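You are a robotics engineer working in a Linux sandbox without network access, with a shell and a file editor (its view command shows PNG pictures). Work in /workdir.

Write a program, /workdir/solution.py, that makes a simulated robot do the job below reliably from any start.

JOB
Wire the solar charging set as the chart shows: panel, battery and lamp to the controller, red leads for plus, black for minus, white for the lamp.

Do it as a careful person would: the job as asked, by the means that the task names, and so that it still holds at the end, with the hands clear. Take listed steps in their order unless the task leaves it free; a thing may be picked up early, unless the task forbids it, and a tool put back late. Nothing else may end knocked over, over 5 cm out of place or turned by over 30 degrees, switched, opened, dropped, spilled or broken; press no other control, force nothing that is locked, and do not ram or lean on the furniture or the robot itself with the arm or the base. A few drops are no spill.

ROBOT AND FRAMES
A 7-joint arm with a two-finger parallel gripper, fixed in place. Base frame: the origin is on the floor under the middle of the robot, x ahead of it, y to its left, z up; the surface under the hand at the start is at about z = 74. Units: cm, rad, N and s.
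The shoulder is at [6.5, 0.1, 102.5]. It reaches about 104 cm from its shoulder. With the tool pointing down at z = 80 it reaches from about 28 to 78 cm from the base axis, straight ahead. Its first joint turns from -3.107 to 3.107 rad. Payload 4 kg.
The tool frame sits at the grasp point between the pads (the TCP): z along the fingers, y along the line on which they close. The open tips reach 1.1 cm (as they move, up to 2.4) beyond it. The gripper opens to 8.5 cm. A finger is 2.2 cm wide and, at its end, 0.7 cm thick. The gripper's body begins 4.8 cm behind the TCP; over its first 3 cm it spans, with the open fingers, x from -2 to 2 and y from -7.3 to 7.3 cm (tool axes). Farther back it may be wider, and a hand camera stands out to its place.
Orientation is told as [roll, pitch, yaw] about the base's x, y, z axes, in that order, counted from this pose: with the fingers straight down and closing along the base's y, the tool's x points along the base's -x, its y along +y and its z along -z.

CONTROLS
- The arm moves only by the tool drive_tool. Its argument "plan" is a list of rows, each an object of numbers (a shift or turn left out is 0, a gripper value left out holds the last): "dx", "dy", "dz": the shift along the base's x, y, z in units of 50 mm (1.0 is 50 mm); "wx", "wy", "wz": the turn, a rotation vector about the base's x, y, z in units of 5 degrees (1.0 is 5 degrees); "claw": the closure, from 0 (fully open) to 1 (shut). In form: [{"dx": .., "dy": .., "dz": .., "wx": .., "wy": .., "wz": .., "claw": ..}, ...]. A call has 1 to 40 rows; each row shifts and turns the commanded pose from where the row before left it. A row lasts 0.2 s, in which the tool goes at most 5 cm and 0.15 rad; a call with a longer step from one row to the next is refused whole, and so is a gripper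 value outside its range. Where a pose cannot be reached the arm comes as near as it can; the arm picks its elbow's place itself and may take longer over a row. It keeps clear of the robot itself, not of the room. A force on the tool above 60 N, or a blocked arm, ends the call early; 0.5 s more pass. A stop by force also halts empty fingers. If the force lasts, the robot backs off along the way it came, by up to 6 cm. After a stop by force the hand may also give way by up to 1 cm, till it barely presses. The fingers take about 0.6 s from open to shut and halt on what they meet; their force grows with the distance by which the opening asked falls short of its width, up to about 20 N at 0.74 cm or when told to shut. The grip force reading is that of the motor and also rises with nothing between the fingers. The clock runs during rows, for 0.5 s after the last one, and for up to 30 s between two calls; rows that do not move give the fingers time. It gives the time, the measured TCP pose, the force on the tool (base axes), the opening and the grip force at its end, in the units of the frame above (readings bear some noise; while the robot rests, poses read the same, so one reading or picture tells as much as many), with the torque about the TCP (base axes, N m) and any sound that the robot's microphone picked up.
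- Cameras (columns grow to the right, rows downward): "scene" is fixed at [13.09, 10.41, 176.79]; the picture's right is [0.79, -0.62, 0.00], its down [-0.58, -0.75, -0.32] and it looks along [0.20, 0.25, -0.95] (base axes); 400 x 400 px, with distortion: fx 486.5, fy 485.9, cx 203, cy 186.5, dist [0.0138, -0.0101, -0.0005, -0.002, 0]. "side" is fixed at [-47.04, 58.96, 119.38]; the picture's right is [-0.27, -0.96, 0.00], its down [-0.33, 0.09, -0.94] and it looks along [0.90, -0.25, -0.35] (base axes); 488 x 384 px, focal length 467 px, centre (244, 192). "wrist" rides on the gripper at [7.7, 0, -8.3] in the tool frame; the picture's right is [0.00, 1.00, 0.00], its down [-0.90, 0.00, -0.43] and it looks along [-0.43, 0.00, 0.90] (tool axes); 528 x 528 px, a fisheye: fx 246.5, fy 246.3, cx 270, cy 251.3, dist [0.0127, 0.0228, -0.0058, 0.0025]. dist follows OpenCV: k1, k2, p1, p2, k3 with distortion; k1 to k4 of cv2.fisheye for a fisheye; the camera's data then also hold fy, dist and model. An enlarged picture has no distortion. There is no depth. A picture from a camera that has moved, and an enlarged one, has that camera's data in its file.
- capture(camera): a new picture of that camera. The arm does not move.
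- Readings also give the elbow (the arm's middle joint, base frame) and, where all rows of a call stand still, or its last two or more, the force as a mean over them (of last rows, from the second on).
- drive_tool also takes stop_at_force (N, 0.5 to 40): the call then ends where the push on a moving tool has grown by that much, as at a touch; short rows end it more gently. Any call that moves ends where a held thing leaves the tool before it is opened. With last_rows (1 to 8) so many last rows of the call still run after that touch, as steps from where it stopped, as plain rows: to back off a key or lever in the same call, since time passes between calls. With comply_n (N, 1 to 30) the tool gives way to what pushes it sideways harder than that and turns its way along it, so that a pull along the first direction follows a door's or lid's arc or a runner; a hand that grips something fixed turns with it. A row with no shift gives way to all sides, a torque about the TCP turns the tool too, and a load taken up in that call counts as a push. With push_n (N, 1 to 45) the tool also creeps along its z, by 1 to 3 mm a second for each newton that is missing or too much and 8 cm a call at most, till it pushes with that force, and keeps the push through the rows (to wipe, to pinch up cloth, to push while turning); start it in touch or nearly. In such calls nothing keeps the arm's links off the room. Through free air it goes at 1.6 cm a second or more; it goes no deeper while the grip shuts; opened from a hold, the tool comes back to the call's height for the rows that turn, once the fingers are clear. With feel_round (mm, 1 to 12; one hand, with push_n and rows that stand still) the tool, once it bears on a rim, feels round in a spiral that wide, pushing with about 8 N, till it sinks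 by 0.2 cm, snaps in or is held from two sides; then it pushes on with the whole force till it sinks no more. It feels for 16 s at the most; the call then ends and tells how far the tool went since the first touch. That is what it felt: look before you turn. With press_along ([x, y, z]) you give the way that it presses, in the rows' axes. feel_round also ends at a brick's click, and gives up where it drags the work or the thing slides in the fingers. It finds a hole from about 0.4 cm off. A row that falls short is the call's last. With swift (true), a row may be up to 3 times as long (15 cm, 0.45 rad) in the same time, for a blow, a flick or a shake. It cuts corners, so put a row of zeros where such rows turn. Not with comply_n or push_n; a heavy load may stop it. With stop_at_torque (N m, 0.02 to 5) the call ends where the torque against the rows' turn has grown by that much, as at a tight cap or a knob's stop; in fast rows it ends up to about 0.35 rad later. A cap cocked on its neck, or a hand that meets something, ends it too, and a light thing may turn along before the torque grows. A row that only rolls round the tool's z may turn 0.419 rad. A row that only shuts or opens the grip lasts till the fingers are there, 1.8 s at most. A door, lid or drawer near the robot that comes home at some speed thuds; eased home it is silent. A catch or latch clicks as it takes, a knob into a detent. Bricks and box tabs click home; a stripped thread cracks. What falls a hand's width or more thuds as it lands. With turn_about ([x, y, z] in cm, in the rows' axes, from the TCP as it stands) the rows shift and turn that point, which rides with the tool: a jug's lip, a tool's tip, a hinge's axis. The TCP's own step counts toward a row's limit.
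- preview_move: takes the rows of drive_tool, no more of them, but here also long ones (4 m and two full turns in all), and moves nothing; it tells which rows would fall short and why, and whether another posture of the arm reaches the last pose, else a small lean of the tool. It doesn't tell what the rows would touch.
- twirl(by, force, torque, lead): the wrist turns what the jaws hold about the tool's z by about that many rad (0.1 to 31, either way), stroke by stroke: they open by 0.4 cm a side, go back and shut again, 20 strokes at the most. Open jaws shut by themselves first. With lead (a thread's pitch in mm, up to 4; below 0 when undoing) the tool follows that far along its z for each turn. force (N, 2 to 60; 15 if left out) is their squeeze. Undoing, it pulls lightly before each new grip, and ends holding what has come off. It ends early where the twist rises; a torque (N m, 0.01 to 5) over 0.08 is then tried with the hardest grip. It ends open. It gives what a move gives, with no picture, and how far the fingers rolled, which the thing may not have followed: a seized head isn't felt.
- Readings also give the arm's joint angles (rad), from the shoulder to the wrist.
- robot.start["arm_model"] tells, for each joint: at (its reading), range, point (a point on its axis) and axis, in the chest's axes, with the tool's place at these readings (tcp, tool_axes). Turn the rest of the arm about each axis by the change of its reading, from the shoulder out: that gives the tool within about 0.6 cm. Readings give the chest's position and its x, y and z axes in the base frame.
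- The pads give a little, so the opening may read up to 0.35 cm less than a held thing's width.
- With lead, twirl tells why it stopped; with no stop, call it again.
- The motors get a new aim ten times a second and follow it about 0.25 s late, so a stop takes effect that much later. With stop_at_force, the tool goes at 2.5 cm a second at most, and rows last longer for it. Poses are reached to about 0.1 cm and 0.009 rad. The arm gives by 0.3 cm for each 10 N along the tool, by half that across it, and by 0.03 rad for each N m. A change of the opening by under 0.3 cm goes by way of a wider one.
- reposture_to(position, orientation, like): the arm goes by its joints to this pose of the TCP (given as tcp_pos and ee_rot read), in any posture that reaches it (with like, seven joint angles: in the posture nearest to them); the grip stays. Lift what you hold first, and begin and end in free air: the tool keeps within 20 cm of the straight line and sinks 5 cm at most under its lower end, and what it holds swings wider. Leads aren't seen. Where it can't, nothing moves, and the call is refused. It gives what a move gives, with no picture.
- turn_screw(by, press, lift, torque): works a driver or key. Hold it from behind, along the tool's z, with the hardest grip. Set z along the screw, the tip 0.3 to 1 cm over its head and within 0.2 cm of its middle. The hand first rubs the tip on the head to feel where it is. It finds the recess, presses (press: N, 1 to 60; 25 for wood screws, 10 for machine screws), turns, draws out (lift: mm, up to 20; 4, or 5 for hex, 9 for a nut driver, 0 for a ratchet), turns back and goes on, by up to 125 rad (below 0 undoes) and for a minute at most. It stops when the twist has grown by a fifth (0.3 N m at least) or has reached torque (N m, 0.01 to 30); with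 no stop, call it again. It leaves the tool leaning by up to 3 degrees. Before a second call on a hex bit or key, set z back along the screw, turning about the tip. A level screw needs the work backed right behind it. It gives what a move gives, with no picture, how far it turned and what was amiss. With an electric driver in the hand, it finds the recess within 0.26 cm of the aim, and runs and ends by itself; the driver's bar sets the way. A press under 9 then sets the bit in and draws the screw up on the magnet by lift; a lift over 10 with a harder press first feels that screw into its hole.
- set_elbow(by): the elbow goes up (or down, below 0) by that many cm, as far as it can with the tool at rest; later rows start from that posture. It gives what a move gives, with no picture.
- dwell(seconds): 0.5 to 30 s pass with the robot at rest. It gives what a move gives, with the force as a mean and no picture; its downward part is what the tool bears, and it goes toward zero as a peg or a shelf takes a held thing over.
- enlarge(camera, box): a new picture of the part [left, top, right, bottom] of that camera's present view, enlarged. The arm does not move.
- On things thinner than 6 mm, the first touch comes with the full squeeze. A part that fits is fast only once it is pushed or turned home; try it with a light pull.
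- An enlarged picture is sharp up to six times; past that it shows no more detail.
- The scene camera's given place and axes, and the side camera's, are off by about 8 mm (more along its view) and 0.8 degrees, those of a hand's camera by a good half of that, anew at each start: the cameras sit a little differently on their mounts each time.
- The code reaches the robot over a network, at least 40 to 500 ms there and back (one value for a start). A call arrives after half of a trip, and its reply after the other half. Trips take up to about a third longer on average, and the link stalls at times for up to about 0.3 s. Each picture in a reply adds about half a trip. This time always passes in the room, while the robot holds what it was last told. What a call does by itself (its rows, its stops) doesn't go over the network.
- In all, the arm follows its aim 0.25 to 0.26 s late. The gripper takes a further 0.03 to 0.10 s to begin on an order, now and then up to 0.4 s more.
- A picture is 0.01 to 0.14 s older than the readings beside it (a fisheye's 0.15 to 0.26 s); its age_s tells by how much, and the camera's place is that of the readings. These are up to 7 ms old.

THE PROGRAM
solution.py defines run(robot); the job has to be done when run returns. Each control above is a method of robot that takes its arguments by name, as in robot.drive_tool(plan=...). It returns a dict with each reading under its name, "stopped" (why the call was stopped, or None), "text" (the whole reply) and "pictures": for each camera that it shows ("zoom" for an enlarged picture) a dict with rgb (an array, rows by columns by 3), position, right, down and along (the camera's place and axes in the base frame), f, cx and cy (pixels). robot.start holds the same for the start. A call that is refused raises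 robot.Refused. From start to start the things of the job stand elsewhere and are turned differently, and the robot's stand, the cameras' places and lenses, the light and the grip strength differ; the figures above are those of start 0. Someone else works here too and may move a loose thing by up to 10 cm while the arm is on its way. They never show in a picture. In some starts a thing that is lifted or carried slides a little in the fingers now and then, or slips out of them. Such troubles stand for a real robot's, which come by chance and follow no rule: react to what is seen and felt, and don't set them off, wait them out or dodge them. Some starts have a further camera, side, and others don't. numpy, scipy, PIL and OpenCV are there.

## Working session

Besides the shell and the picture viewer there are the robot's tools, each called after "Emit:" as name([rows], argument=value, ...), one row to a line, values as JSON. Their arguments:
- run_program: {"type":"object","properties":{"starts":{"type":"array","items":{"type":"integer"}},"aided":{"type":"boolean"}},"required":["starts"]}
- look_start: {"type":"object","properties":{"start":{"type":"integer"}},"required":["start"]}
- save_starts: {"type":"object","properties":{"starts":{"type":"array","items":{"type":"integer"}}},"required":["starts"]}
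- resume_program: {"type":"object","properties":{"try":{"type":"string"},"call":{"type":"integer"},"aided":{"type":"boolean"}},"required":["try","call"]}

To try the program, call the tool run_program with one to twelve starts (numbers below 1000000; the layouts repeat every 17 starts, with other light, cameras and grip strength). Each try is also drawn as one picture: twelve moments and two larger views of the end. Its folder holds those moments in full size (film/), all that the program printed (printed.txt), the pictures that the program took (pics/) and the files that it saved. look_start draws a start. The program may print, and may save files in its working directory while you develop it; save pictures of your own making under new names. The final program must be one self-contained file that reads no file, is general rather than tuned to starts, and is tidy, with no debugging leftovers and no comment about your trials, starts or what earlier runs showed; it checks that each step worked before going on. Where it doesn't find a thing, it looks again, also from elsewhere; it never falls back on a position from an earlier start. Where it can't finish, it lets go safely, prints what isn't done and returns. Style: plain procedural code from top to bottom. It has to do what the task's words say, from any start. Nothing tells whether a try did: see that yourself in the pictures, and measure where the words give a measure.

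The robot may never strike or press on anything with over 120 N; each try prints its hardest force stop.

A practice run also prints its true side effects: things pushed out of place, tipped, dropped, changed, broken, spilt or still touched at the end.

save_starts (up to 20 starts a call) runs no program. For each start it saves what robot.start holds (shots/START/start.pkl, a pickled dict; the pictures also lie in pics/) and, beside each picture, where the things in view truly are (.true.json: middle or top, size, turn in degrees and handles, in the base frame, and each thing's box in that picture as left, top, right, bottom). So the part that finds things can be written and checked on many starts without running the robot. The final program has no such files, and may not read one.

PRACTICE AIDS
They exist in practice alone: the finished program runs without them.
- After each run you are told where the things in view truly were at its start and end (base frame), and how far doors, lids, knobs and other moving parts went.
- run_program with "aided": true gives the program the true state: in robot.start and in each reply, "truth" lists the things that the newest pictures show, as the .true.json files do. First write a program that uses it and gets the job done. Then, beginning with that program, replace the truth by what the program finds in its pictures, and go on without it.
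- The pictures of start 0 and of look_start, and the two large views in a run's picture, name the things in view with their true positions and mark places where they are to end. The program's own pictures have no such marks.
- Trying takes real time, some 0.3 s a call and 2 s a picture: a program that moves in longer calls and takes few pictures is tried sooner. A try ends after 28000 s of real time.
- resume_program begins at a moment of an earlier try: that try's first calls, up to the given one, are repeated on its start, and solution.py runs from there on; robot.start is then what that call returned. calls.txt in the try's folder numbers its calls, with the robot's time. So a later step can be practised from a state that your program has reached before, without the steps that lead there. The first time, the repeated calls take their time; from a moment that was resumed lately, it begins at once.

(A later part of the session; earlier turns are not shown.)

View /workdir/runs/016_start8/film.png

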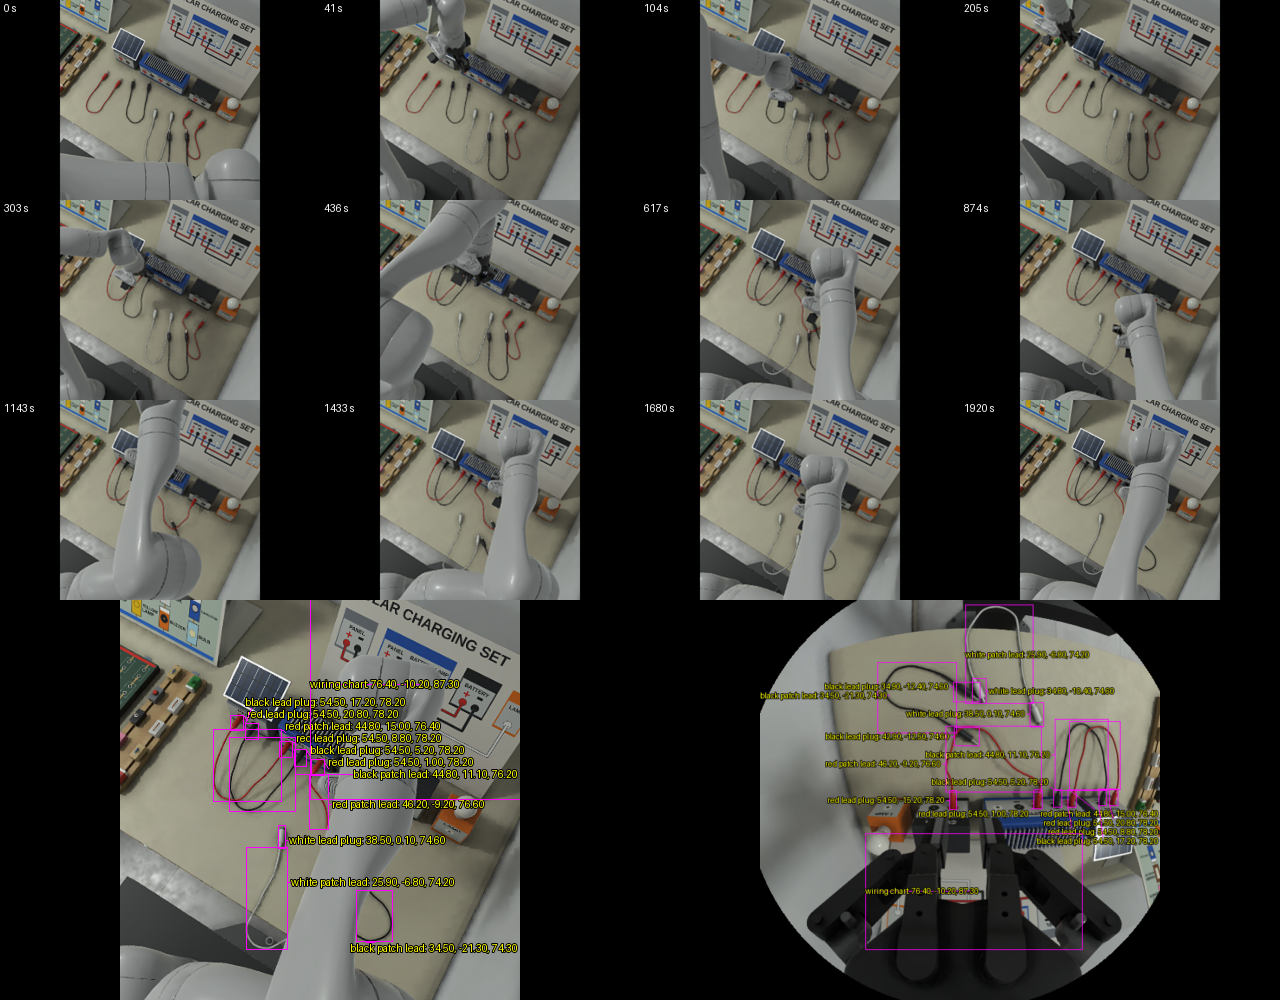

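```bash
cd /workdir/runs/016_start8; ls; grep -n "" dbg.txt | awk 'NR>150' | grep -n -v "claw" | cut -c1-230 | sed -n 1,130p
```

```text
calls.txt
dbg.txt
film
film.png
log.pkl
pics
printed.txt
solution.py
1:151:  t=466 [ 11.56 -10.82   2.74] yaw 18 err [ 0.01  0.01 -0.02] F [-0.1 -0.4  0. ] 2.41 {}  [] [-1.0, 0.9, -1.0, 2.2, 1.4, 0.5, 2.5]
2:152:touch 0.04
4:154:take: opening 1.26
5:155:  t=475 [ 11.54 -21.84   7.94] yaw 29 err [ 0.01 -0.06  0.05] F [-0.1 -0.1 -0.1] 1.26 {'stop_at_force': 4.0}  [] [-1.4, 0.8, -1.2, 2.4, 1.2, 0.6, 2.9]
6:156:  t=478 [ 11.52 -21.82   3.56] yaw 29 err [-0.01 -0.04 -0.03] F [ 0.6 -0.4 -0.1] 1.26 {'stop_at_force': 3}  [] [-1.3, 0.9, -1.0, 2.5, 1.6, 0.5, 2.6]
7:157:  t=480 [ 11.55 -21.9    2.81] yaw 29 err [ 0.02 -0.12  0.72] F [-0.7 -0.4  1.1] 1.26 {'stop_at_force': 3} stopped in row 6: FORCE a [] [-1.3, 0.9, -1.0, 2.5, 1.6, 0.5, 2.6]
8:158:  t=481 [ 11.64 -21.83   2.9 ] yaw 29 err [ 0.09  0.07 -0.04] F [ 0.1 -0.1  0.1] 1.26 {}  [] [-1.3, 0.9, -1.0, 2.5, 1.6, 0.5, 2.6]
9:159:touch 0.22
11:161:  t=484 [ 11.94 -22.51   5.35] yaw 29 err [ 0.08 -0.05 -0.01] F [ 0.3 -0.4 -0.1] 2.36 {'stop_at_force': 4.0}  [] [-1.4, 0.8, -1.1, 2.5, 1.4, 0.5, 2.8]
12:162:  t=498 [  4.14 -11.43  32.63] yaw -0 err [-0.08 -0.07 -0.06] F [ 0.3  0.1 -0.1] 2.36 {'stop_at_force': 4.0}  [] [-0.8, 0.6, -1.4, 1.4, 0.6, 1.7, 2.6]
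13:163:moves ['12.1 red [16.5 -5.6 -0.1] f1.42 >0', '29.8 red [23.2 -6.7 -0.1] f1.43 >16', '14.5 black [ 14.7 -17.5   0.5] f1.41 >4', '10.4 black [ 20.5 -14.1   0.5] f1.35 >20']
14:164:  t=512 [20.3  -6.58 18.82] yaw -0 err [-0.19 -0.09  0.08] F [-0.   0.4 -0. ] 2.36 {'stop_at_force': 4.0}  [] [-1.1, 0.9, -1.3, 1.6, 0.9, 1.4, 2.8]
15:165:grip [ 20.36 -14.     0.54] f1.27 cost 4.2/4.2 behind 0.2 lean 0.3 w 2.4 at [ 20.5 -14.2   0.5] to None
17:167:  t=519 [ 19.74 -10.9   16.05] yaw 20 err [-1.02  3.76  8.16] F [-4.1  0.6 -1.7] 2.36 {'stop_at_force': 4.0} stopped in row 5: the arm was blocked (upper arm on somethin [] [-1.3, 1.0, -1.5, 1.9, 1.0, 1.2, 3.0]
18:168:take: opening 2.36
20:170:  t=522 [ 19.59 -11.01  18.74] yaw 20 err [-0.24  0.25  0.22] F [ 0.2 -1.2 -0.7] 2.36 {'stop_at_force': 4.0}  [] [-1.4, 1.0, -1.6, 1.8, 1.0, 1.3, 3.0]
21:171:  t=524 [ 19.43 -11.28  18.8 ] yaw 19 err [ 15.21   0.09 -13.89] F [-0.8  1.1 -0.2] 2.36 {'stop_at_force': 4.0} stopped in row 1: the arm was blocked; the commanded pose is [] [-1.4, 0.9, -1.5, 1.8, 1.0, 1.2, 3.0]
22:172:  t=525 [ 19.41 -11.27  18.81] yaw 19 err [-0.02  0.01  0.01] F [0.  0.2 0. ] 2.36 {}  [] [-1.4, 0.9, -1.5, 1.8, 1.0, 1.2, 3.0]
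23:173:  t=528 [19.86 -8.31 17.18] yaw 19 err [ 0.29 -0.04  0.38] F [ 0.3  0.4 -0.4] 2.36 {'stop_at_force': 4.0}  [] [-1.3, 1.0, -1.5, 1.8, 1.1, 1.3, 3.0]
25:175:  t=539 [  3.96 -11.27  32.14] yaw 0 err [-0.26  0.09 -0.55] F [-0.2  0.1  0.2] 3.19 {'stop_at_force': 4.0}  [] [-0.8, 0.7, -1.4, 1.4, 0.6, 1.7, 2.6]
26:176:moves ['12.2 red [16.5 -5.6 -0.1] f1.41 >0', '29.7 red [23.2 -6.7 -0.1] f1.43 >16', '14.5 black [ 14.7 -17.5   0.5] f1.42 >4', '19.7 black [ 20.5 -14.1   0.5] f1.35 >20']
27:177:  t=554 [16.62  0.64 19.  ] yaw 0 err [ 0.09 -0.01  0.26] F [-0.2 -0.1 -0.2] 3.19 {'stop_at_force': 4.0}  [] [-0.9, 1.0, -1.3, 1.4, 0.9, 1.5, 2.8]
28:178:grip [16.46 -5.7  -0.13] f1.36 cost 0.0/0.0 behind 0.2 lean 0.3 w 2.4 at [16.4 -5.9 -0.1] to None
30:180:  t=563 [16.38 -6.7   7.71] yaw -7 err [ 0.02 -0.22 -0.18] F [-0.1 -0.   0. ] 2.39 {'stop_at_force': 4.0}  [] [-1.1, 0.9, -1.2, 2.0, 1.3, 0.8, 2.2]
31:181:  t=564 [16.36 -6.46  7.95] yaw -7 err [-0.    0.02  0.06] F [0.  0.1 0.1] 2.39 {'stop_at_force': 4.0}  [] [-1.1, 0.9, -1.2, 2.0, 1.3, 0.8, 2.2]
32:182:  t=566 [16.29 -6.41  3.62] yaw -7 err [-0.07  0.07  0.03] F [1.  0.4 0.4] 2.39 {'stop_at_force': 3}  [] [-1.1, 1.0, -1.1, 2.1, 1.5, 0.8, 2.1]
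33:183:  t=569 [16.25 -6.33  2.63] yaw -7 err [-0.11  0.15  0.54] F [ 0.  -1.3  1.2] 2.39 {'stop_at_force': 3} stopped in row 7: FORCE a [] [-1.1, 1.0, -1.1, 2.1, 1.5, 0.8, 2.1]
34:184:  t=570 [16.28 -6.32  2.73] yaw -7 err [ 0.03  0.01 -0.03] F [-0.1  0.1 -0.1] 2.39 {}  [] [-1.1, 1.0, -1.1, 2.1, 1.5, 0.8, 2.1]
35:185:touch 0.04
37:187:take: opening 1.23
38:188:  t=580 [ 3.57 -5.93  7.99] yaw -0 err [ 0.07  0.02 -0.03] F [-0.1 -0.   0.9] 1.23 {'stop_at_force': 4.0}  [] [-0.8, 0.9, -1.2, 2.1, 1.4, 0.8, 2.0]
39:189:  t=583 [ 0.2  -4.57  6.33] yaw -0 err [ 0.14 -0.04  0.01] F [ 0.2  0.5 -0.1] 1.23 {'stop_at_force': 4.0}  [] [-0.7, 0.9, -1.1, 2.1, 1.4, 0.9, 1.9]
40:190:  t=586 [ 0.06 -2.52  6.36] yaw 0 err [-0.01 -0.84  0.04] F [-0.6  0.9 -0.1] 1.23 {'stop_at_force': 6} stopped in row 14: FORCE  [] [-0.7, 1.0, -1.1, 2.0, 1.4, 0.9, 1.9]
41:191:  t=589 [ 0.08 -1.94  6.32] yaw 0 err [ 0.02 -1.12 -0.04] F [ 0.2 -1.6  0.8] 1.23 {'stop_at_force': 17} stopped in row 12: FORCE  ['heard: snap'] [-0.7, 1.0, -1.1, 2.0, 1.4, 0.9, 1.9]
42:192:push: first 0.50 gap -0.08 heard 'heard: snap'
43:193:  t=591 [ 0.09 -1.96  6.37] yaw 0 err [0.01 0.68 0.05] F [0.1 0.1 1. ] 1.23 {'stop_at_force': 3} stopped in row 4: FORCE a [] [-0.7, 1.0, -1.1, 2.0, 1.4, 0.9, 1.9]
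44:194:pull: moved 0.02
46:196:  t=594 [ 0.2  -2.57  8.81] yaw 0 err [0.11 0.04 0.03] F [-0.1 -0.5 -0.6] 2.39 {'stop_at_force': 4.0}  [] [-0.7, 0.9, -1.2, 2.0, 1.3, 0.9, 2.0]
47:197:  t=605 [  4.3  -11.46  32.53] yaw 0 err [ 0.08 -0.1  -0.16] F [ 0.   0.1 -0. ] 2.39 {'stop_at_force': 4.0}  [] [-0.9, 0.7, -1.5, 1.4, 0.6, 1.7, 2.6]
48:198:moves ['19.0 red [23.3 -6.7 -1.4] f1.35 >16', '14.5 black [ 14.6 -17.6   0.5] f1.33 >4', '15.8 black [ 14.4 -13.    0.9] f1.24 >20']
49:199:  t=617 [ 14.86 -10.07  18.73] yaw 0 err [ 0.23 -0.16 -0.01] F [-0.   0.2 -0.1] 2.39 {'stop_at_force': 4.0}  [] [-1.1, 0.9, -1.5, 1.8, 0.9, 1.4, 2.6]
50:200:grip [ 14.56 -17.5    0.5 ] f1.14 cost 0.0/0.0 behind 0.2 lean 0.3 w 2.4 at [ 14.7 -17.7   0.5] to None
52:202:  t=624 [ 14.13 -14.79  15.42] yaw 19 err [-0.8   3.39  7.53] F [ 0.2 -0.3 -0.1] 2.39 {'stop_at_force': 4.0} stopped in row 5: the arm was blocked (upper arm on somethin [] [-1.4, 0.9, -1.6, 2.1, 1.0, 1.1, 2.8]
53:203:take: opening 2.39
55:205:  t=627 [ 14.3  -15.18  17.84] yaw 19 err [ 0.04 -0.02 -0.05] F [-0.2  0.5 -0.2] 2.39 {'stop_at_force': 4.0}  [] [-1.4, 0.9, -1.6, 2.0, 1.0, 1.2, 2.9]
56:206:  t=636 [  4.24 -11.43  32.72] yaw -0 err [ 0.02 -0.07  0.03] F [-0.1 -0.  -0.2] 2.39 {'stop_at_force': 4.0}  [] [-0.8, 0.7, -1.4, 1.4, 0.6, 1.7, 2.6]
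57:207:moves ['19.0 red [23.3 -6.7 -1.4] f1.36 >16', '24.7 black [ 14.6 -17.6   0.5] f1.32 >4', '15.9 black [ 14.4 -13.    0.9] f1.23 >20']
58:208:  t=647 [14.47 -5.38 18.76] yaw -0 err [ 0.02 -0.03  0.02] F [ 0.2  0.3 -0.3] 2.39 {'stop_at_force': 4.0}  [] [-1.0, 0.9, -1.3, 1.6, 0.9, 1.4, 2.7]
59:209:grip [ 14.36 -12.9    0.9 ] f1.14 cost 1.5/1.7 behind -0.8 lean 0.0 w 2.4 at [ 13.7 -12.4   0.9] to [12.7 -9.4  0. ]
60:210:preview would fall short: row 2 (row 2: joint 7 at its end (1 is at the shoulder); short by 0.7 cm and 0.035 rad; another posture of the arm reaches the last pose)
61:211:grip [ 14.36 -12.9    0.9 ] f1.14 cost 1.5/1.8 behind -0.8 lean 0.0 w 2.4 at [ 13.7 -12.4   0.9] to [13.7 -7.4  0. ]
62:212:preview would fall short: row 2 (row 2: joint 7 at its end (1 is at the shoulder); short by 0.7 cm and 0.035 rad; another posture of the arm reaches the last pose)
63:213:  t=657 [  4.25 -11.52  32.74] yaw -0 err [ 0.03 -0.16  0.05] F [-0.1  0.  -0. ] 2.39 {'stop_at_force': 4.0}  [] [-0.8, 0.7, -1.4, 1.4, 0.6, 1.7, 2.6]
64:214:moves ['18.4 red [23.4 -6.7 -1.4] f1.35 >16', '24.7 black [ 14.6 -17.5   0.5] f1.32 >4', '20.7 black [ 14.5 -13.    0.9] f1.25 >20']
65:215:  t=674 [23.49  0.73 18.83] yaw 0 err [0.06 0.08 0.09] F [0.5 0.2 0.4] 2.39 {'stop_at_force': 4.0}  [] [-0.9, 1.0, -1.3, 1.3, 0.9, 1.5, 2.9]
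66:216:grip [23.18 -6.66 -1.34] f1.31 cost 2.6/3.0 behind 4.7 lean 0.0 w 1.6 at [18.8 -8.1 -0.9] to [ 22.8 -13.1   0.3]
68:218:  t=684 [18.83 -7.96  7.72] yaw -51 err [0.07 0.15 0.04] F [-0.1  0.2 -0.2] 1.59 {'stop_at_force': 4.0}  [] [-1.0, 0.9, -1.0, 1.8, 0.9, 1.0, 1.9]
69:219:  t=685 [18.75 -8.19  7.69] yaw -51 err [0.06 0.06 0.04] F [-0.2 -0.1  0.2] 1.59 {'stop_at_force': 4.0}  [] [-1.0, 0.9, -1.0, 1.8, 0.9, 1.0, 1.9]
70:220:  t=688 [18.66 -8.24  3.46] yaw -51 err [-0.03  0.01  0.08] F [ 0.2  0.2 -0.6] 1.59 {'stop_at_force': 3}  [] [-1.0, 1.0, -1.0, 1.8, 1.0, 0.9, 1.8]
71:221:  t=690 [18.78 -8.3   2.45] yaw -51 err [ 0.09 -0.05  0.57] F [ 0.  -1.5  0.2] 1.59 {'stop_at_force': 3} stopped in row 7: FORCE a [] [-1.0, 1.0, -1.0, 1.8, 1.0, 0.9, 1.8]
72:222:  t=691 [18.81 -8.21  2.62] yaw -51 err [0.03 0.09 0.04] F [-0.1  0.1 -0.2] 1.59 {}  [] [-1.0, 1.0, -1.0, 1.8, 1.0, 0.9, 1.8]
73:223:touch 0.07
75:225:take: opening 0.25
76:226:  t=698 [ 21.16 -11.64   4.07] yaw 9 err [-1.6   1.46  0.49] F [-0.4 -0.6  0.4] 0.25 {'stop_at_force': 4.0} stopped in row 19: the arm was blocked (upper arm on somethi [] [-1.1, 1.0, -1.1, 1.9, 1.1, 1.0, 2.8]
77:227:  t=700 [19.74 -9.53  4.06] yaw 9 err [ 0.03  0.07 -0.01] F [-0.1 -0.  -0.3] 0.25 {'stop_at_force': 4.0}  [] [-1.1, 1.0, -1.1, 1.9, 1.1, 1.0, 2.8]
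78:228:  t=702 [19.62 -9.68  3.36] yaw 9 err [-0.09 -0.08 -0.02] F [ 0.3 -0.7 -0.1] 0.25 {'stop_at_force': 3}  [] [-1.1, 1.0, -1.1, 1.9, 1.1, 1.0, 2.8]
79:229:  t=704 [19.71 -9.62  2.47] yaw 9 err [-0.   -0.02  0.59] F [0.2 0.6 0.6] 0.25 {'stop_at_force': 3} stopped in row 7: FORCE a [] [-1.1, 1.0, -1.1, 1.9, 1.1, 1.0, 2.8]
80:230:  t=705 [19.71 -9.58  2.57] yaw 9 err [-0.    0.04 -0.03] F [-0.2  0.1  0.2] 0.25 {}  [] [-1.1, 1.0, -1.1, 1.9, 1.1, 1.0, 2.8]
81:231:touch 0.09
83:233:  t=708 [19.74 -9.67  5.11] yaw 9 err [ 0.06 -0.03  0.01] F [0.2 0.7 1. ] 1.64 {'stop_at_force': 4.0}  [] [-1.1, 1.0, -1.1, 1.9, 1.1, 1.0, 2.8]
84:234:  t=722 [  4.22 -11.46  32.63] yaw -0 err [ 0.   -0.1  -0.06] F [0.  0.  0.3] 1.64 {'stop_at_force': 4.0}  [] [-0.8, 0.6, -1.3, 1.4, 0.5, 1.7, 2.7]
85:235:moves ['1.2 red [20.8 -5.1 -0.6] f1.40 >16', '24.4 black [ 14.6 -17.7   0.5] f1.29 >4', '27.5 black [ 13.9 -12.8   0.9] f1.28 >20']
86:236:  t=737 [20.81  0.66 18.92] yaw 0 err [-0.02  0.01  0.18] F [-0.1  0.2 -0.2] 1.64 {'stop_at_force': 4.0}  [] [-0.9, 0.9, -1.2, 1.3, 0.8, 1.4, 2.9]
87:237:grip [20.7  -5.12 -0.63] f1.38 cost 0.3/0.3 behind 0.6 lean 0.3 w 2.4 at [20.3 -5.6 -0.6] to None
89:239:  t=745 [20.09 -5.9   7.87] yaw -36 err [ 0.05  0.13 -0.02] F [ 0.2  0.6 -0.1] 2.45 {'stop_at_force': 4.0}  [] [-0.9, 0.8, -0.9, 2.0, 1.2, 0.7, 1.8]
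90:240:  t=748 [20.11 -5.94  3.55] yaw -36 err [ 0.07  0.09 -0.04] F [0.7 0.5 1. ] 2.45 {'stop_at_force': 3}  [] [-0.9, 0.8, -0.8, 2.0, 1.3, 0.6, 1.7]
91:241:  t=750 [20.11 -5.97  2.65] yaw -36 err [0.07 0.06 0.56] F [-1.  -0.4  0.7] 2.45 {'stop_at_force': 3} stopped in row 7: FORCE a [] [-0.9, 0.9, -0.8, 2.0, 1.4, 0.6, 1.7]
92:242:  t=751 [20.19 -5.92  2.74] yaw -36 err [ 0.08  0.05 -0.04] F [ 0.2  0.  -0.2] 2.45 {}  [] [-0.9, 0.8, -0.8, 2.0, 1.4, 0.6, 1.7]
93:243:touch 0.06
95:245:take: opening 1.20
96:246:  t=759 [16.22 -4.87  6.41] yaw -0 err [-0.05 -0.03  0.07] F [-0.1  0.1 -0.3] 1.2 {'stop_at_force': 4.0}  [] [-1.0, 0.9, -1.0, 2.0, 1.2, 0.7, 2.4]
97:247:  t=763 [16.27 -2.79  6.38] yaw -0 err [ 0.   -0.78  0.04] F [ 0.3  0.6 -1. ] 1.2 {'stop_at_force': 6} stopped in row 14: FORCE  [] [-1.0, 0.9, -1.0, 1.9, 1.2, 0.7, 2.5]
98:248:  t=766 [16.31 -2.22  6.31] yaw -0 err [ 0.04 -1.08 -0.07] F [-0.2  0.1 -0.7] 1.2 {'stop_at_force': 17} stopped in row 12: FORCE  ['heard: snap'] [-1.0, 0.9, -1.0, 1.9, 1.2, 0.7, 2.5]
99:249:push: first 0.45 gap -0.10 heard 'heard: snap'
100:250:  t=767 [16.3  -2.25  6.28] yaw -0 err [-0.01  0.67 -0.03] F [ 0.7 -0.4 -2.1] 1.2 {'stop_at_force': 3} stopped in row 4: FORCE a [] [-1.0, 0.9, -1.0, 1.9, 1.2, 0.7, 2.5]
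101:251:pull: moved 0.03
103:253:  t=770 [16.31 -2.96  8.82] yaw -0 err [ 0.01 -0.07  0.12] F [ 0.4  0.2 -0.5] 2.39 {'stop_at_force': 4.0}  [] [-1.0, 0.9, -1.1, 1.9, 1.1, 0.8, 2.5]
104:254:  t=783 [  4.27 -11.46  32.77] yaw 0 err [ 0.05 -0.1   0.08] F [ 0.2  0.2 -0.2] 2.39 {'stop_at_force': 4.0}  [] [-0.8, 0.6, -1.3, 1.4, 0.5, 1.7, 2.7]
105:255:moves ['24.4 black [ 14.6 -17.7   0.5] f1.30 >4', '24.9 black [ 13.8 -12.7   0.9] f1.21 >20']
106:256:  t=793 [ 14.45 -10.14  18.94] yaw 0 err [-0.14 -0.09  0.2 ] F [-0.  -0.2  0.1] 2.39 {'stop_at_force': 4.0}  [] [-1.1, 0.7, -1.3, 1.8, 0.8, 1.2, 2.7]
107:257:grip [ 14.56 -17.64   0.44] f1.14 cost 1.2/1.4 behind 0.0 lean 0.0 w 2.4 at [ 14.6 -17.6   0.4] to [ 16.6 -20.6   0. ]
109:259:  t=804 [ 14.67 -17.57   7.59] yaw 25 err [ 0.1   0.07 -0.09] F [-0.1 -0.2 -0.4] 2.39 {'stop_at_force': 4.0}  [] [-1.2, 1.0, -1.3, 2.1, 1.1, 1.1, 2.8]
110:260:  t=805 [ 14.59 -17.6    7.62] yaw 25 err [ 0.13  0.12 -0.16] F [ 0.1  0.  -0.1] 2.39 {'stop_at_force': 4.0}  [] [-1.2, 1.0, -1.3, 2.1, 1.1, 1.1, 2.8]
111:261:  t=808 [ 14.92 -17.67   3.75] yaw 25 err [0.46 0.05 0.37] F [-0.5 -0.9  0. ] 2.39 {'stop_at_force': 3}  [] [-1.2, 1.0, -1.2, 2.2, 1.3, 1.0, 2.8]
112:262:  t=812 [ 15.5  -17.37   2.86] yaw 25 err [1.04 0.35 0.98] F [-0.2 -0.5 -0.2] 2.39 {'stop_at_force': 3} stopped in row 7: the arm was blocked (upper arm on somethin [] [-1.1, 1.0, -1.2, 2.2, 1.3, 1.0, 2.8]
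113:263:  t=813 [ 15.5  -17.36   3.  ] yaw 25 err [-0.    0.01  0.01] F [ 0.5 -0.4 -0.4] 2.39 {}  [] [-1.1, 1.0, -1.2, 2.2, 1.3, 1.0, 2.8]
114:264:touch 0.48
115:265:take: opening 2.39
117:267:  t=816 [ 15.46 -17.38   5.57] yaw 25 err [0.01 0.02 0.08] F [ 0.4 -0.2  0.2] 2.39 {'stop_at_force': 4.0}  [] [-1.2, 1.0, -1.2, 2.1, 1.2, 1.0, 2.8]
118:268:  t=829 [  4.25 -11.53  32.7 ] yaw 0 err [ 0.03 -0.17  0.01] F [0.2 0.1 0. ] 2.39 {'stop_at_force': 4.0}  [] [-0.8, 0.6, -1.3, 1.4, 0.5, 1.7, 2.7]
119:269:moves ['30.0 black [ 15.  -17.4   0.4] f1.26 >4', '25.5 black [ 13.8 -12.7   1. ] f1.22 >20']
120:270:  t=842 [13.85 -5.01 18.86] yaw 0 err [-0.    0.04  0.12] F [-0.2  0.1 -0.1] 2.39 {'stop_at_force': 4.0}  [] [-1.0, 0.8, -1.2, 1.6, 0.8, 1.3, 2.7]
121:271:grip [ 13.76 -12.64   0.93] f1.19 cost 2.7/3.5 behind 4.7 lean 0.0 w 1.6 at [ 17.6 -15.4   0.9] to [ 24.6 -18.4   1.1]
122:272:preview would fall short: row 2, 3 (row 2: joint 7 at its end (1 is at the shoulder); short by 2.9 cm and 0.14 rad; another posture of the arm reaches the last pose)
123:273:grip [ 13.76 -12.64   0.93] f1.19 cost 2.7/3.5 behind 4.7 lean 0.0 w 1.6 at [ 17.6 -15.4   0.9] to [ 23.6 -18.4   1. ]
124:274:preview would fall short: row 2, 3 (row 2: joint 7 at its end (1 is at the shoulder); short by 2.9 cm and 0.14 rad; another posture of the arm reaches the last pose)
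125:275:grip [ 13.76 -12.64   0.93] f1.19 cost 2.7/3.5 behind 3.7 lean 0.0 w 1.6 at [ 16.8 -14.8   0.9] to [ 22.8 -15.8   1.2]
126:276:preview would fall short: row 2, 3 (row 2: joint 7 at its end (1 is at the shoulder); short by 2.3 cm and 0.122 rad; another posture of the arm reaches the last pose)
127:277:grip [ 13.76 -12.64   0.93] f1.19 cost 2.8/3.5 behind 5.7 lean 0.0 w 1.6 at [ 18.4 -16.    0.9] to [ 25.4 -18.    1.1]
128:278:preview would fall short: row 2, 3 (row 2: joint 6, 7 at its end (1 is at the shoulder); short by 3.0 cm and 0.157 rad; another posture of the arm reaches the last pose)
129:279:grip [ 13.76 -12.64   0.93] f1.19 cost 2.7/3.6 behind 3.7 lean 0.0 w 1.6 at [ 16.8 -14.8   0.9] to [ 23.8 -20.8   0.9]
130:280:preview would fall short: row 2, 3 (row 2: joint 7 at its end (1 is at the shoulder); short by 2.3 cm and 0.122 rad; another posture of the arm reaches the last pose)
131:281:grip [ 13.76 -12.64   0.93] f1.19 cost 2.8/3.6 behind 5.7 lean 0.0 w 1.6 at [ 18.4 -16.    0.9] to [ 25.4 -22.    0.9]
132:282:preview would fall short: row 2, 3 (row 2: joint 6, 7 at its end (1 is at the shoulder); short by 3.0 cm and 0.157 rad; another posture of the arm reaches the last pose)
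133:283:grip [ 13.76 -12.64   0.93] f1.19 cost 2.9/3.7 behind 6.7 lean 0.0 w 1.6 at [ 19.2 -16.6   0.9] to [ 26.2 -17.6   1.2]
134:284:preview would fall short: row 2, 3 (row 2: joint 7 at its end (1 is at the shoulder); short by 3.7 cm and 0.175 rad; another posture of the arm reaches the last pose)
135:285:grip [ 13.76 -12.64   0.93] f1.19 cost 2.9/3.7 behind 6.7 lean 0.0 w 1.6 at [ 19.2 -16.6   0.9] to [ 26.2 -22.6   0.9]
136:286:preview would fall short: row 2, 3 (row 2: joint 7 at its end (1 is at the shoulder); short by 3.7 cm and 0.175 rad; another posture of the arm reaches the last pose)
137:287:grip [ 13.76 -12.64   0.93] f1.19 cost 3.1/3.9 behind 7.7 lean 0.0 w 1.6 at [ 20.  -17.2   0.9] to [ 27.  -19.2   1.1]
138:288:preview would fall short: row 2, 3 (row 2: joint 6, 7 at its end (1 is at the shoulder); short by 4.0 cm and 0.175 rad; another posture of the arm reaches the last pose)
139:289:grip [ 13.76 -12.64   0.93] f1.19 cost 3.1/3.9 behind 7.7 lean 0.0 w 1.6 at [ 20.  -17.2   0.9] to [ 28.  -19.2   1.1]
140:290:preview would fall short: row 2, 3 (row 2: joint 6, 7 at its end (1 is at the shoulder); short by 4.0 cm and 0.175 rad; another posture of the arm reaches the last pose)
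141:291:grip [ 13.76 -12.64   0.93] f1.19 cost 3.2/4.0 behind 8.7 lean 0.0 w 1.6 at [ 20.8 -17.7   1. ] to [ 27.8 -19.7   1.2]
142:292:preview would fall short: row 3, 4 (row 3: joint 6, 7 at its end (1 is at the shoulder); short by 5.6 cm and 0.262 rad; another posture of the arm reaches the last pose)
143:293:grip [ 13.76 -12.64   0.93] f1.19 cost 3.2/4.1 behind 8.7 lean 0.0 w 1.6 at [ 20.8 -17.7   1. ] to [ 28.8 -19.7   1.2]
144:294:preview would fall short: row 3, 4 (row 3: joint 6, 7 at its end (1 is at the shoulder); short by 5.6 cm and 0.262 rad; another posture of the arm reaches the last pose)
145:295:grip [ 13.76 -12.64   0.93] f1.19 cost 3.4/4.2 behind 9.7 lean 0.0 w 1.6 at [ 21.6 -18.3   1. ] to [ 28.6 -20.3   1.2]
146:296:preview would fall short: row 3, 4 (row 3: joint 6, 7 at its end (1 is at the shoulder); short by 6.2 cm and 0.279 rad; another posture of the arm reaches the last pose)
147:297:grip [ 13.76 -12.64   0.93] f1.19 cost 3.4/4.2 behind 9.7 lean 0.0 w 1.6 at [ 21.6 -18.3   1. ] to [ 29.6 -20.3   1.2]
148:298:preview would fall short: row 3, 4 (row 3: joint 6, 7 at its end (1 is at the shoulder); short by 6.2 cm and 0.279 rad; another posture of the arm reaches the last pose)
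```

```bash
cd /workdir/runs/016_start8; head -45 dbg.txt | cut -c1-260; cd ..; for s in 0 2 5 6 9 10 12 13 14 15 16; do echo "== $s"; grep -n "repost\|refused" 016_start$s/dbg.txt | cut -c1-220; done
```

```text
  t=1 [ 23.74 -29.19  34.98] yaw -90 err [ 0.06  0.04 -0.02] F [-0.   0.3  0.2] 8.5 {}  [] [-1.0, 0.1, 0.0, 1.6, -0.0, 1.4, -2.1]
  t=6 [  7.71 -34.4   34.07] yaw -64 err [0. 0. 0.] F [-2.9 22.6 19.7] 8.5 {'reposture': 1.0} the force on the tool passed its limit at 60 N (the readings [] [-0.5, -0.2, 0.7, 1.9, 0.5, 1.1, -1.7]
  t=9 [  6.11 -36.76  33.73] yaw -47 err [0. 0. 0.] F [1.8 4.8 1.4] 8.5 {'reposture': 0.7} the arm was blocked (hand on something outside); the command [] [-0.5, -0.3, 0.6, 2.1, 0.7, 0.9, -1.5]
  t=13 [ 15.96 -37.04  34.1 ] yaw 50 err [0. 0. 0.] F [-1.4  3.5  1.4] 8.59 {'reposture': 1.2} the force on the tool passed its limit at 60 N (the readings [] [-0.1, -0.5, 0.6, 2.4, 1.3, 0.7, -1.0]
  t=21 [40.01 -0.37 35.  ] yaw -91 err [0. 0. 0.] F [-0.6  0.5 -0.3] 8.53 {'reposture': 0.4}  [] [-0.5, -0.1, -0.4, 1.8, 3.1, -1.2, 0.1]
  t=28 [40.02 -0.37 35.05] yaw -91 err [0. 0. 0.] F [ 0.6 -0.5 -0.4] 8.53 {'reposture': 0.9}  [] [1.6, 0.4, 2.2, 1.9, 2.7, -1.3, 0.6]
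  t=30 [39.95 -0.3  34.92] yaw -91 err [-0.05  0.04 -0.08] F [ 0.1  0.1 -0.2] 8.53 {}  [] [1.6, 0.4, 2.2, 1.9, 2.7, -1.3, 0.6]
  t=32 [  2.79 -11.33  21.27] yaw 0 err [-0.2  -0.03 -0.06] F [-0.3  0.5 -0.8] 8.53 {}  [] [1.1, 0.4, 1.5, 2.1, 2.5, -0.8, 0.8]
row [([-19.0, 0.0, 4.2], 'red'), ([-15.5, 0.0, 4.2], 'black'), ([-7.4, 0.0, 4.2], 'red'), ([-3.9, 0.0, 4.2], 'black'), ([0.1, 0.0, 4.2], 'red'), ([3.6, 0.0, 4.2], 'black'), ([7.6, 0.0, 4.2], 'white'), ([15.8, 0.0, 4.2], 'red'), ([19.3, 0.0, 4.2], 'black'), ([2
  t=35 [ 4.7  -5.42 13.35] yaw 0 err [ 0.    0.05 -0.14] F [-0.   0.4 -0.6] 8.53 {}  [] [0.6, 0.5, 1.0, 2.2, 1.9, -0.5, 1.3]
  t=38 [-9.91 -4.55 13.71] yaw 23 err [ 0.04  0.05 -0.04] F [-0.7 -0.   0. ] 8.53 {}  [] [0.9, 0.5, 0.9, 2.1, 2.1, -0.6, 1.2]
  t=41 [-8.32 -2.56 17.58] yaw -26 err [ 0.01 -0.11 -0.01] F [0.  0.1 0.2] 8.53 {}  [] [0.9, 0.8, 1.2, 1.6, 2.4, -1.3, 0.0]
  t=45 [15.34 -2.38 17.5 ] yaw 26 err [-0.01  0.06 -0.09] F [ 0.  -0.1  0.3] 8.53 {}  [] [0.3, 0.7, 1.0, 1.6, 2.5, -1.2, 1.3]
  t=48 [19.53 -4.72 13.77] yaw -20 err [-0.05 -0.02  0.02] F [0.2 0.2 0. ] 8.53 {}  [] [0.3, 0.6, 1.1, 2.0, 2.1, -0.7, 1.1]
  t=52 [-16.79  -4.57  14.1 ] yaw 0 err [-0.16 -0.06  0.11] F [-0.2  0.1  0.1] 8.53 {}  [] [1.2, 0.7, 1.2, 2.0, 2.3, -0.7, 0.4]
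  t=56 [ 4.72 -4.96 19.07] yaw 0 err [0.02 0.12 0.11] F [ 0.1 -0.2  0.6] 8.53 {}  [] [0.7, 0.6, 1.2, 1.8, 2.5, -1.1, 0.7]
  t=59 [25.94 -4.34 13.91] yaw 0 err [-0.1   0.17 -0.08] F [0.4 0.2 0. ] 8.53 {}  [] [-0.0, 0.7, 0.9, 1.8, 2.2, -0.9, 1.4]
survey 38 rms 0.13000333477752515 err [ 0.1628  0.0437 -0.8914 -0.0026 -0.0073  0.0057] -0.010411802861182007 0.22271804328952197
origin [55.57  1.11 73.96] -90.01942500924605 
 [[-19.74 -16.13  -7.74  -4.13   0.07   3.66   7.86  16.27  19.87  29.27]
 [ -0.    -0.01  -0.    -0.     0.01   0.03  -0.03   0.01   0.    -0.  ]
 [  4.18   4.2    4.2    4.21   4.2    4.2    4.23   4.19   4.21   4.19]]
  t=73 [  4.21 -11.16  32.67] yaw 0 err [-0.01  0.2  -0.02] F [-0.3 -0.1  0.2] 8.53 {'stop_at_force': 4.0}  [] [0.7, 0.5, 1.3, 1.5, 2.8, -1.6, 0.6]
moves ['6.7 red [-22.2  -9.3   0. ] f1.28 >-20', '16.4 red [-15.3  -9.2   0. ] f1.32 >-8', '14.2 black [-9.9 -6.3  0.4] f1.31 >-16', '2.6 black [-3.5 -3.7  0.4] f1.32 >-4']
  t=89 [-3.4   0.82 18.72] yaw 0 err [ 0.11  0.17 -0.02] F [0.1 0.3 0.1] 8.53 {'stop_at_force': 4.0}  [] [0.7, 0.8, 1.1, 1.5, 2.4, -1.3, 0.5]
grip [-3.44 -3.8   0.36] f1.05 cost 0.0/0.0 behind 0.2 lean 0.3 w 2.4 at [-3.3 -4.   0.4] to None
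  t=92 [-3.4   0.83 18.73] yaw 0 err [ 0.11  0.18 -0.01] F [ 0.1  0.  -0.2] 2.46 {'claw': 0.7176470588235294}  [] [0.7, 0.8, 1.1, 1.5, 2.4, -1.3, 0.5]
  t=98 [-3.05 -4.39  7.88] yaw 21 err [ 0.12  0.14 -0.01] F [-0.5 -0.2 -0.1] 2.46 {'stop_at_force': 4.0}  [] [0.6, 0.7, 0.8, 2.1, 2.0, -0.6, 1.4]
  t=99 [-3.26 -4.51  7.88] yaw 21 err [ 0.02  0.15 -0.01] F [ 0.1  0.2 -0.1] 2.46 {'stop_at_force': 4.0}  [] [0.6, 0.7, 0.8, 2.1, 2.0, -0.6, 1.4]
  t=102 [-3.18 -4.44  3.41] yaw 21 err [ 0.1   0.22 -0.18] F [-0.   0.2  1. ] 2.46 {'stop_at_force': 3}  [] [0.5, 0.7, 0.7, 2.1, 1.8, -0.6, 1.5]
  t=104 [-3.27 -4.43  2.64] yaw 21 err [0.01 0.23 0.55] F [-0.3 -0.6  0.7] 2.46 {'stop_at_force': 3} stopped in row 6: FORCE a [] [0.5, 0.8, 0.7, 2.1, 1.8, -0.5, 1.6]
  t=105 [-3.18 -4.38  2.75] yaw 21 err [ 0.09  0.05 -0.02] F [ 0.1  0.3 -0.2] 2.46 {}  [] [0.5, 0.8, 0.7, 2.1, 1.8, -0.5, 1.6]
touch 0.05
  t=106 [-3.18 -4.39  2.74] yaw 21 err [ 0.09  0.04 -0.03] F [ 0.1  0.  -0. ] 1.23 {'claw': 1.0}  [] [0.5, 0.8, 0.7, 2.1, 1.8, -0.5, 1.6]
take: opening 1.23
  t=108 [-3.2  -4.44  6.54] yaw 21 err [0.94 0.11 0.2 ] F [ 0.1  0.  -0.5] 0.0 {'stop_at_force': 4.0} stopped in row 10: the held thing left the tool; the command [] [0.6, 0.7, 0.8, 2.1, 2.0, -0.6, 1.4]
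  t=110 [-3.12 -4.47  6.54] yaw 21 err [ 0.08 -0.03  0.  ] F [-0.  -0.2 -0.1] 2.39 {'claw': 0.7176470588235294}  [] [0.6, 0.7, 0.8, 2.1, 2.0, -0.6, 1.4]
  t=111 [-2.94 -5.08  8.96] yaw 21 err [ 0.06 -0.03  0.  ] F [ 0.4 -0.3 -0.2] 2.39 {'stop_at_force': 4.0}  [] [0.6, 0.6, 0.8, 2.1, 2.1, -0.6, 1.3]
  t=123 [  4.38 -11.3   32.72] yaw -0 err [0.16 0.06 0.03] F [ 0.1 -0.2  0. ] 2.39 {'stop_at_force': 4.0}  [] [0.7, 0.5, 1.3, 1.5, 2.7, -1.6, 0.6]
moves ['6.7 red [-22.2  -9.3   0. ] f1.27 >-20', '16.4 red [-15.4  -9.2   0. ] f1.33 >-8', '14.2 black [-9.9 -6.4  0.4] f1.26 >-16', '2.8 black [-3.4 -3.9  0.4] f1.30 >-4']
  t=140 [-3.28  0.71 18.54] yaw -0 err [ 0.07  0.06 -0.2 ] F [ 0.2  0.1 -0.1] 2.39 {'stop_at_force': 4.0}  [] [0.7, 0.8, 1.1, 1.5, 2.4, -1.3, 0.5]
grip [-3.32 -3.92  0.38] f1.04 cost 0.0/0.0 behind 0.2 lean 0.3 w 2.4 at [-3.2 -4.2  0.4] to None
  t=142 [-3.28  0.71 18.54] yaw -0 err [ 0.07  0.06 -0.2 ] F [ 0.2 -0.2  0. ] 2.39 {'claw': 0.7176470588235294}  [] [0.7, 0.8, 1.1, 1.5, 2.4, -1.3, 0.5]
  t=148 [-3.05 -4.49  7.82] yaw 22 err [-0.02  0.15 -0.07] F [-0.   0.1 -0.1] 2.39 {'stop_at_force': 4.0}  [] [0.6, 0.7, 0.8, 2.1, 2.0, -0.6, 1.4]
  t=149 [-3.05 -4.64  7.83] yaw 22 err [-0.04  0.15 -0.12] F [ 0.1  0.1 -0.3] 2.39 {'stop_at_force': 4.0}  [] [0.6, 0.7, 0.8, 2.1, 2.0, -0.6, 1.4]
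== 0
2:refused 1.0 it found no way there; nothing moved
3:refused 0.7 it found no way there; nothing moved
4:  t=11 [28.98 39.54 39.01] yaw -92 err [0. 0. 0.] F [ 0.3  0.3 -0.8] 8.54 {'reposture': 1.2} the arm was blocked (upper arm on something outside); the co [] [2.2, -0.6, 1.1, 2.3, 1.0, 0.1, 1.4]
5:  t=17 [27.62 34.46 34.96] yaw -39 err [0. 0. 0.] F [0.7 0.2 0.4] 8.54 {'reposture': 0.4}  [] [2.3, 0.1, 1.5, 1.7, 3.0, -1.2, 0.0]
== 2
2:refused 1.0 it found no way there; nothing moved
3:refused 0.7 it found no way there; nothing moved
4:refused 1.2 it found no way there; nothing moved
5:  t=12 [32.47 35.36 35.01] yaw -42 err [0. 0. 0.] F [-0.4 -0.5 -0.6] 8.56 {'reposture': 0.4}  [] [1.6, 0.2, 0.8, 1.6, 3.0, -1.2, 0.0]
== 5
2:refused 1.0 it found no way there; nothing moved
3:refused 0.7 it found no way there; nothing moved
4:  t=15 [36.04 34.6  35.01] yaw -46 err [0. 0. 0.] F [-0.6  0.3 -0.9] 8.53 {'reposture': 1.2}  [] [1.9, 0.6, 1.8, 1.6, 2.4, -1.5, 0.6]
== 6
2:  t=16 [41.8  -4.57 34.99] yaw -96 err [0. 0. 0.] F [ 0.6  0.  -0.3] 8.53 {'reposture': 1.0}  [] [1.5, 0.3, 2.1, 1.8, 2.7, -1.3, 0.6]
== 9
2:refused 1.0 it found no way there; nothing moved
3:refused 0.7 it found no way there; nothing moved
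4:  t=20 [33.11 37.52 34.99] yaw -42 err [0. 0. 0.] F [-0.2  0.6 -0.4] 8.53 {'reposture': 1.2}  [] [2.0, 0.6, 1.8, 1.6, 2.4, -1.5, 0.6]
== 10
2:refused 1.0 it found no way there; nothing moved
3:refused 0.7 it found no way there; nothing moved
4:  t=15 [31.75 34.25 34.97] yaw -43 err [0. 0. 0.] F [0.3 0.1 1. ] 8.52 {'reposture': 1.2}  [] [2.0, 0.7, 2.0, 1.7, 2.3, -1.5, 0.7]
== 12
2:refused 1.0 it found no way there; nothing moved
3:refused 0.7 it found no way there; nothing moved
4:refused 1.2 it found no way there; nothing moved
5:  t=15 [32.93 33.42 34.98] yaw -45 err [0. 0. 0.] F [-0.1 -0.3  0. ] 8.5 {'reposture': 0.4}  [] [1.8, 0.1, 1.0, 1.7, 3.0, -1.2, 0.0]
== 13
2:refused 1.0 it found no way there; nothing moved
3:refused 0.7 it found no way there; nothing moved
4:  t=26 [34.96 35.65 34.98] yaw -44 err [0. 0. 0.] F [-0.3 -0.8  0.1] 8.52 {'reposture': 1.2}  [] [1.9, 0.6, 1.8, 1.6, 2.4, -1.5, 0.6]
== 14
2:refused 1.0 it found no way there; nothing moved
3:  t=12 [36.85 33.73 34.97] yaw -48 err [0. 0. 0.] F [ 0.8 -0.4 -0.8] 8.52 {'reposture': 0.7}  [] [1.8, 0.3, 1.2, 1.6, 2.8, -1.2, 0.2]
== 15
2:refused 1.0 it found no way there; nothing moved
3:refused 0.7 it found no way there; nothing moved
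4:refused 1.2 it found no way there; nothing moved
5:refused 0.4 it found no way there; nothing moved
6:refused 0.9 it found no way there; nothing moved
7:  t=12 [27.78 28.88 34.99] yaw -44 err [0. 0. 0.] F [-0.6 -0.6  0. ] 8.52 {'reposture': 0.2}  [] [-0.4, -0.1, -1.2, 1.8, 3.0, -1.1, 0.0]
8:refused 1.0 it found no way there; nothing moved
9:refused 0.7 it found no way there; nothing moved
10:  t=22 [30.25 31.24 35.  ] yaw -44 err [0. 0. 0.] F [ 0.   0.7 -0.2] 8.52 {'reposture': 1.2}  [] [2.1, 0.7, 2.0, 1.7, 2.4, -1.5, 0.7]
== 16
2:refused 1.0 it found no way there; nothing moved
3:  t=14 [36.84 33.75 34.95] yaw -48 err [0. 0. 0.] F [ 0.2 -0.6 -0.7] 8.51 {'reposture': 0.7}  [] [1.8, 0.3, 1.3, 1.6, 2.8, -1.2, 0.2]
```

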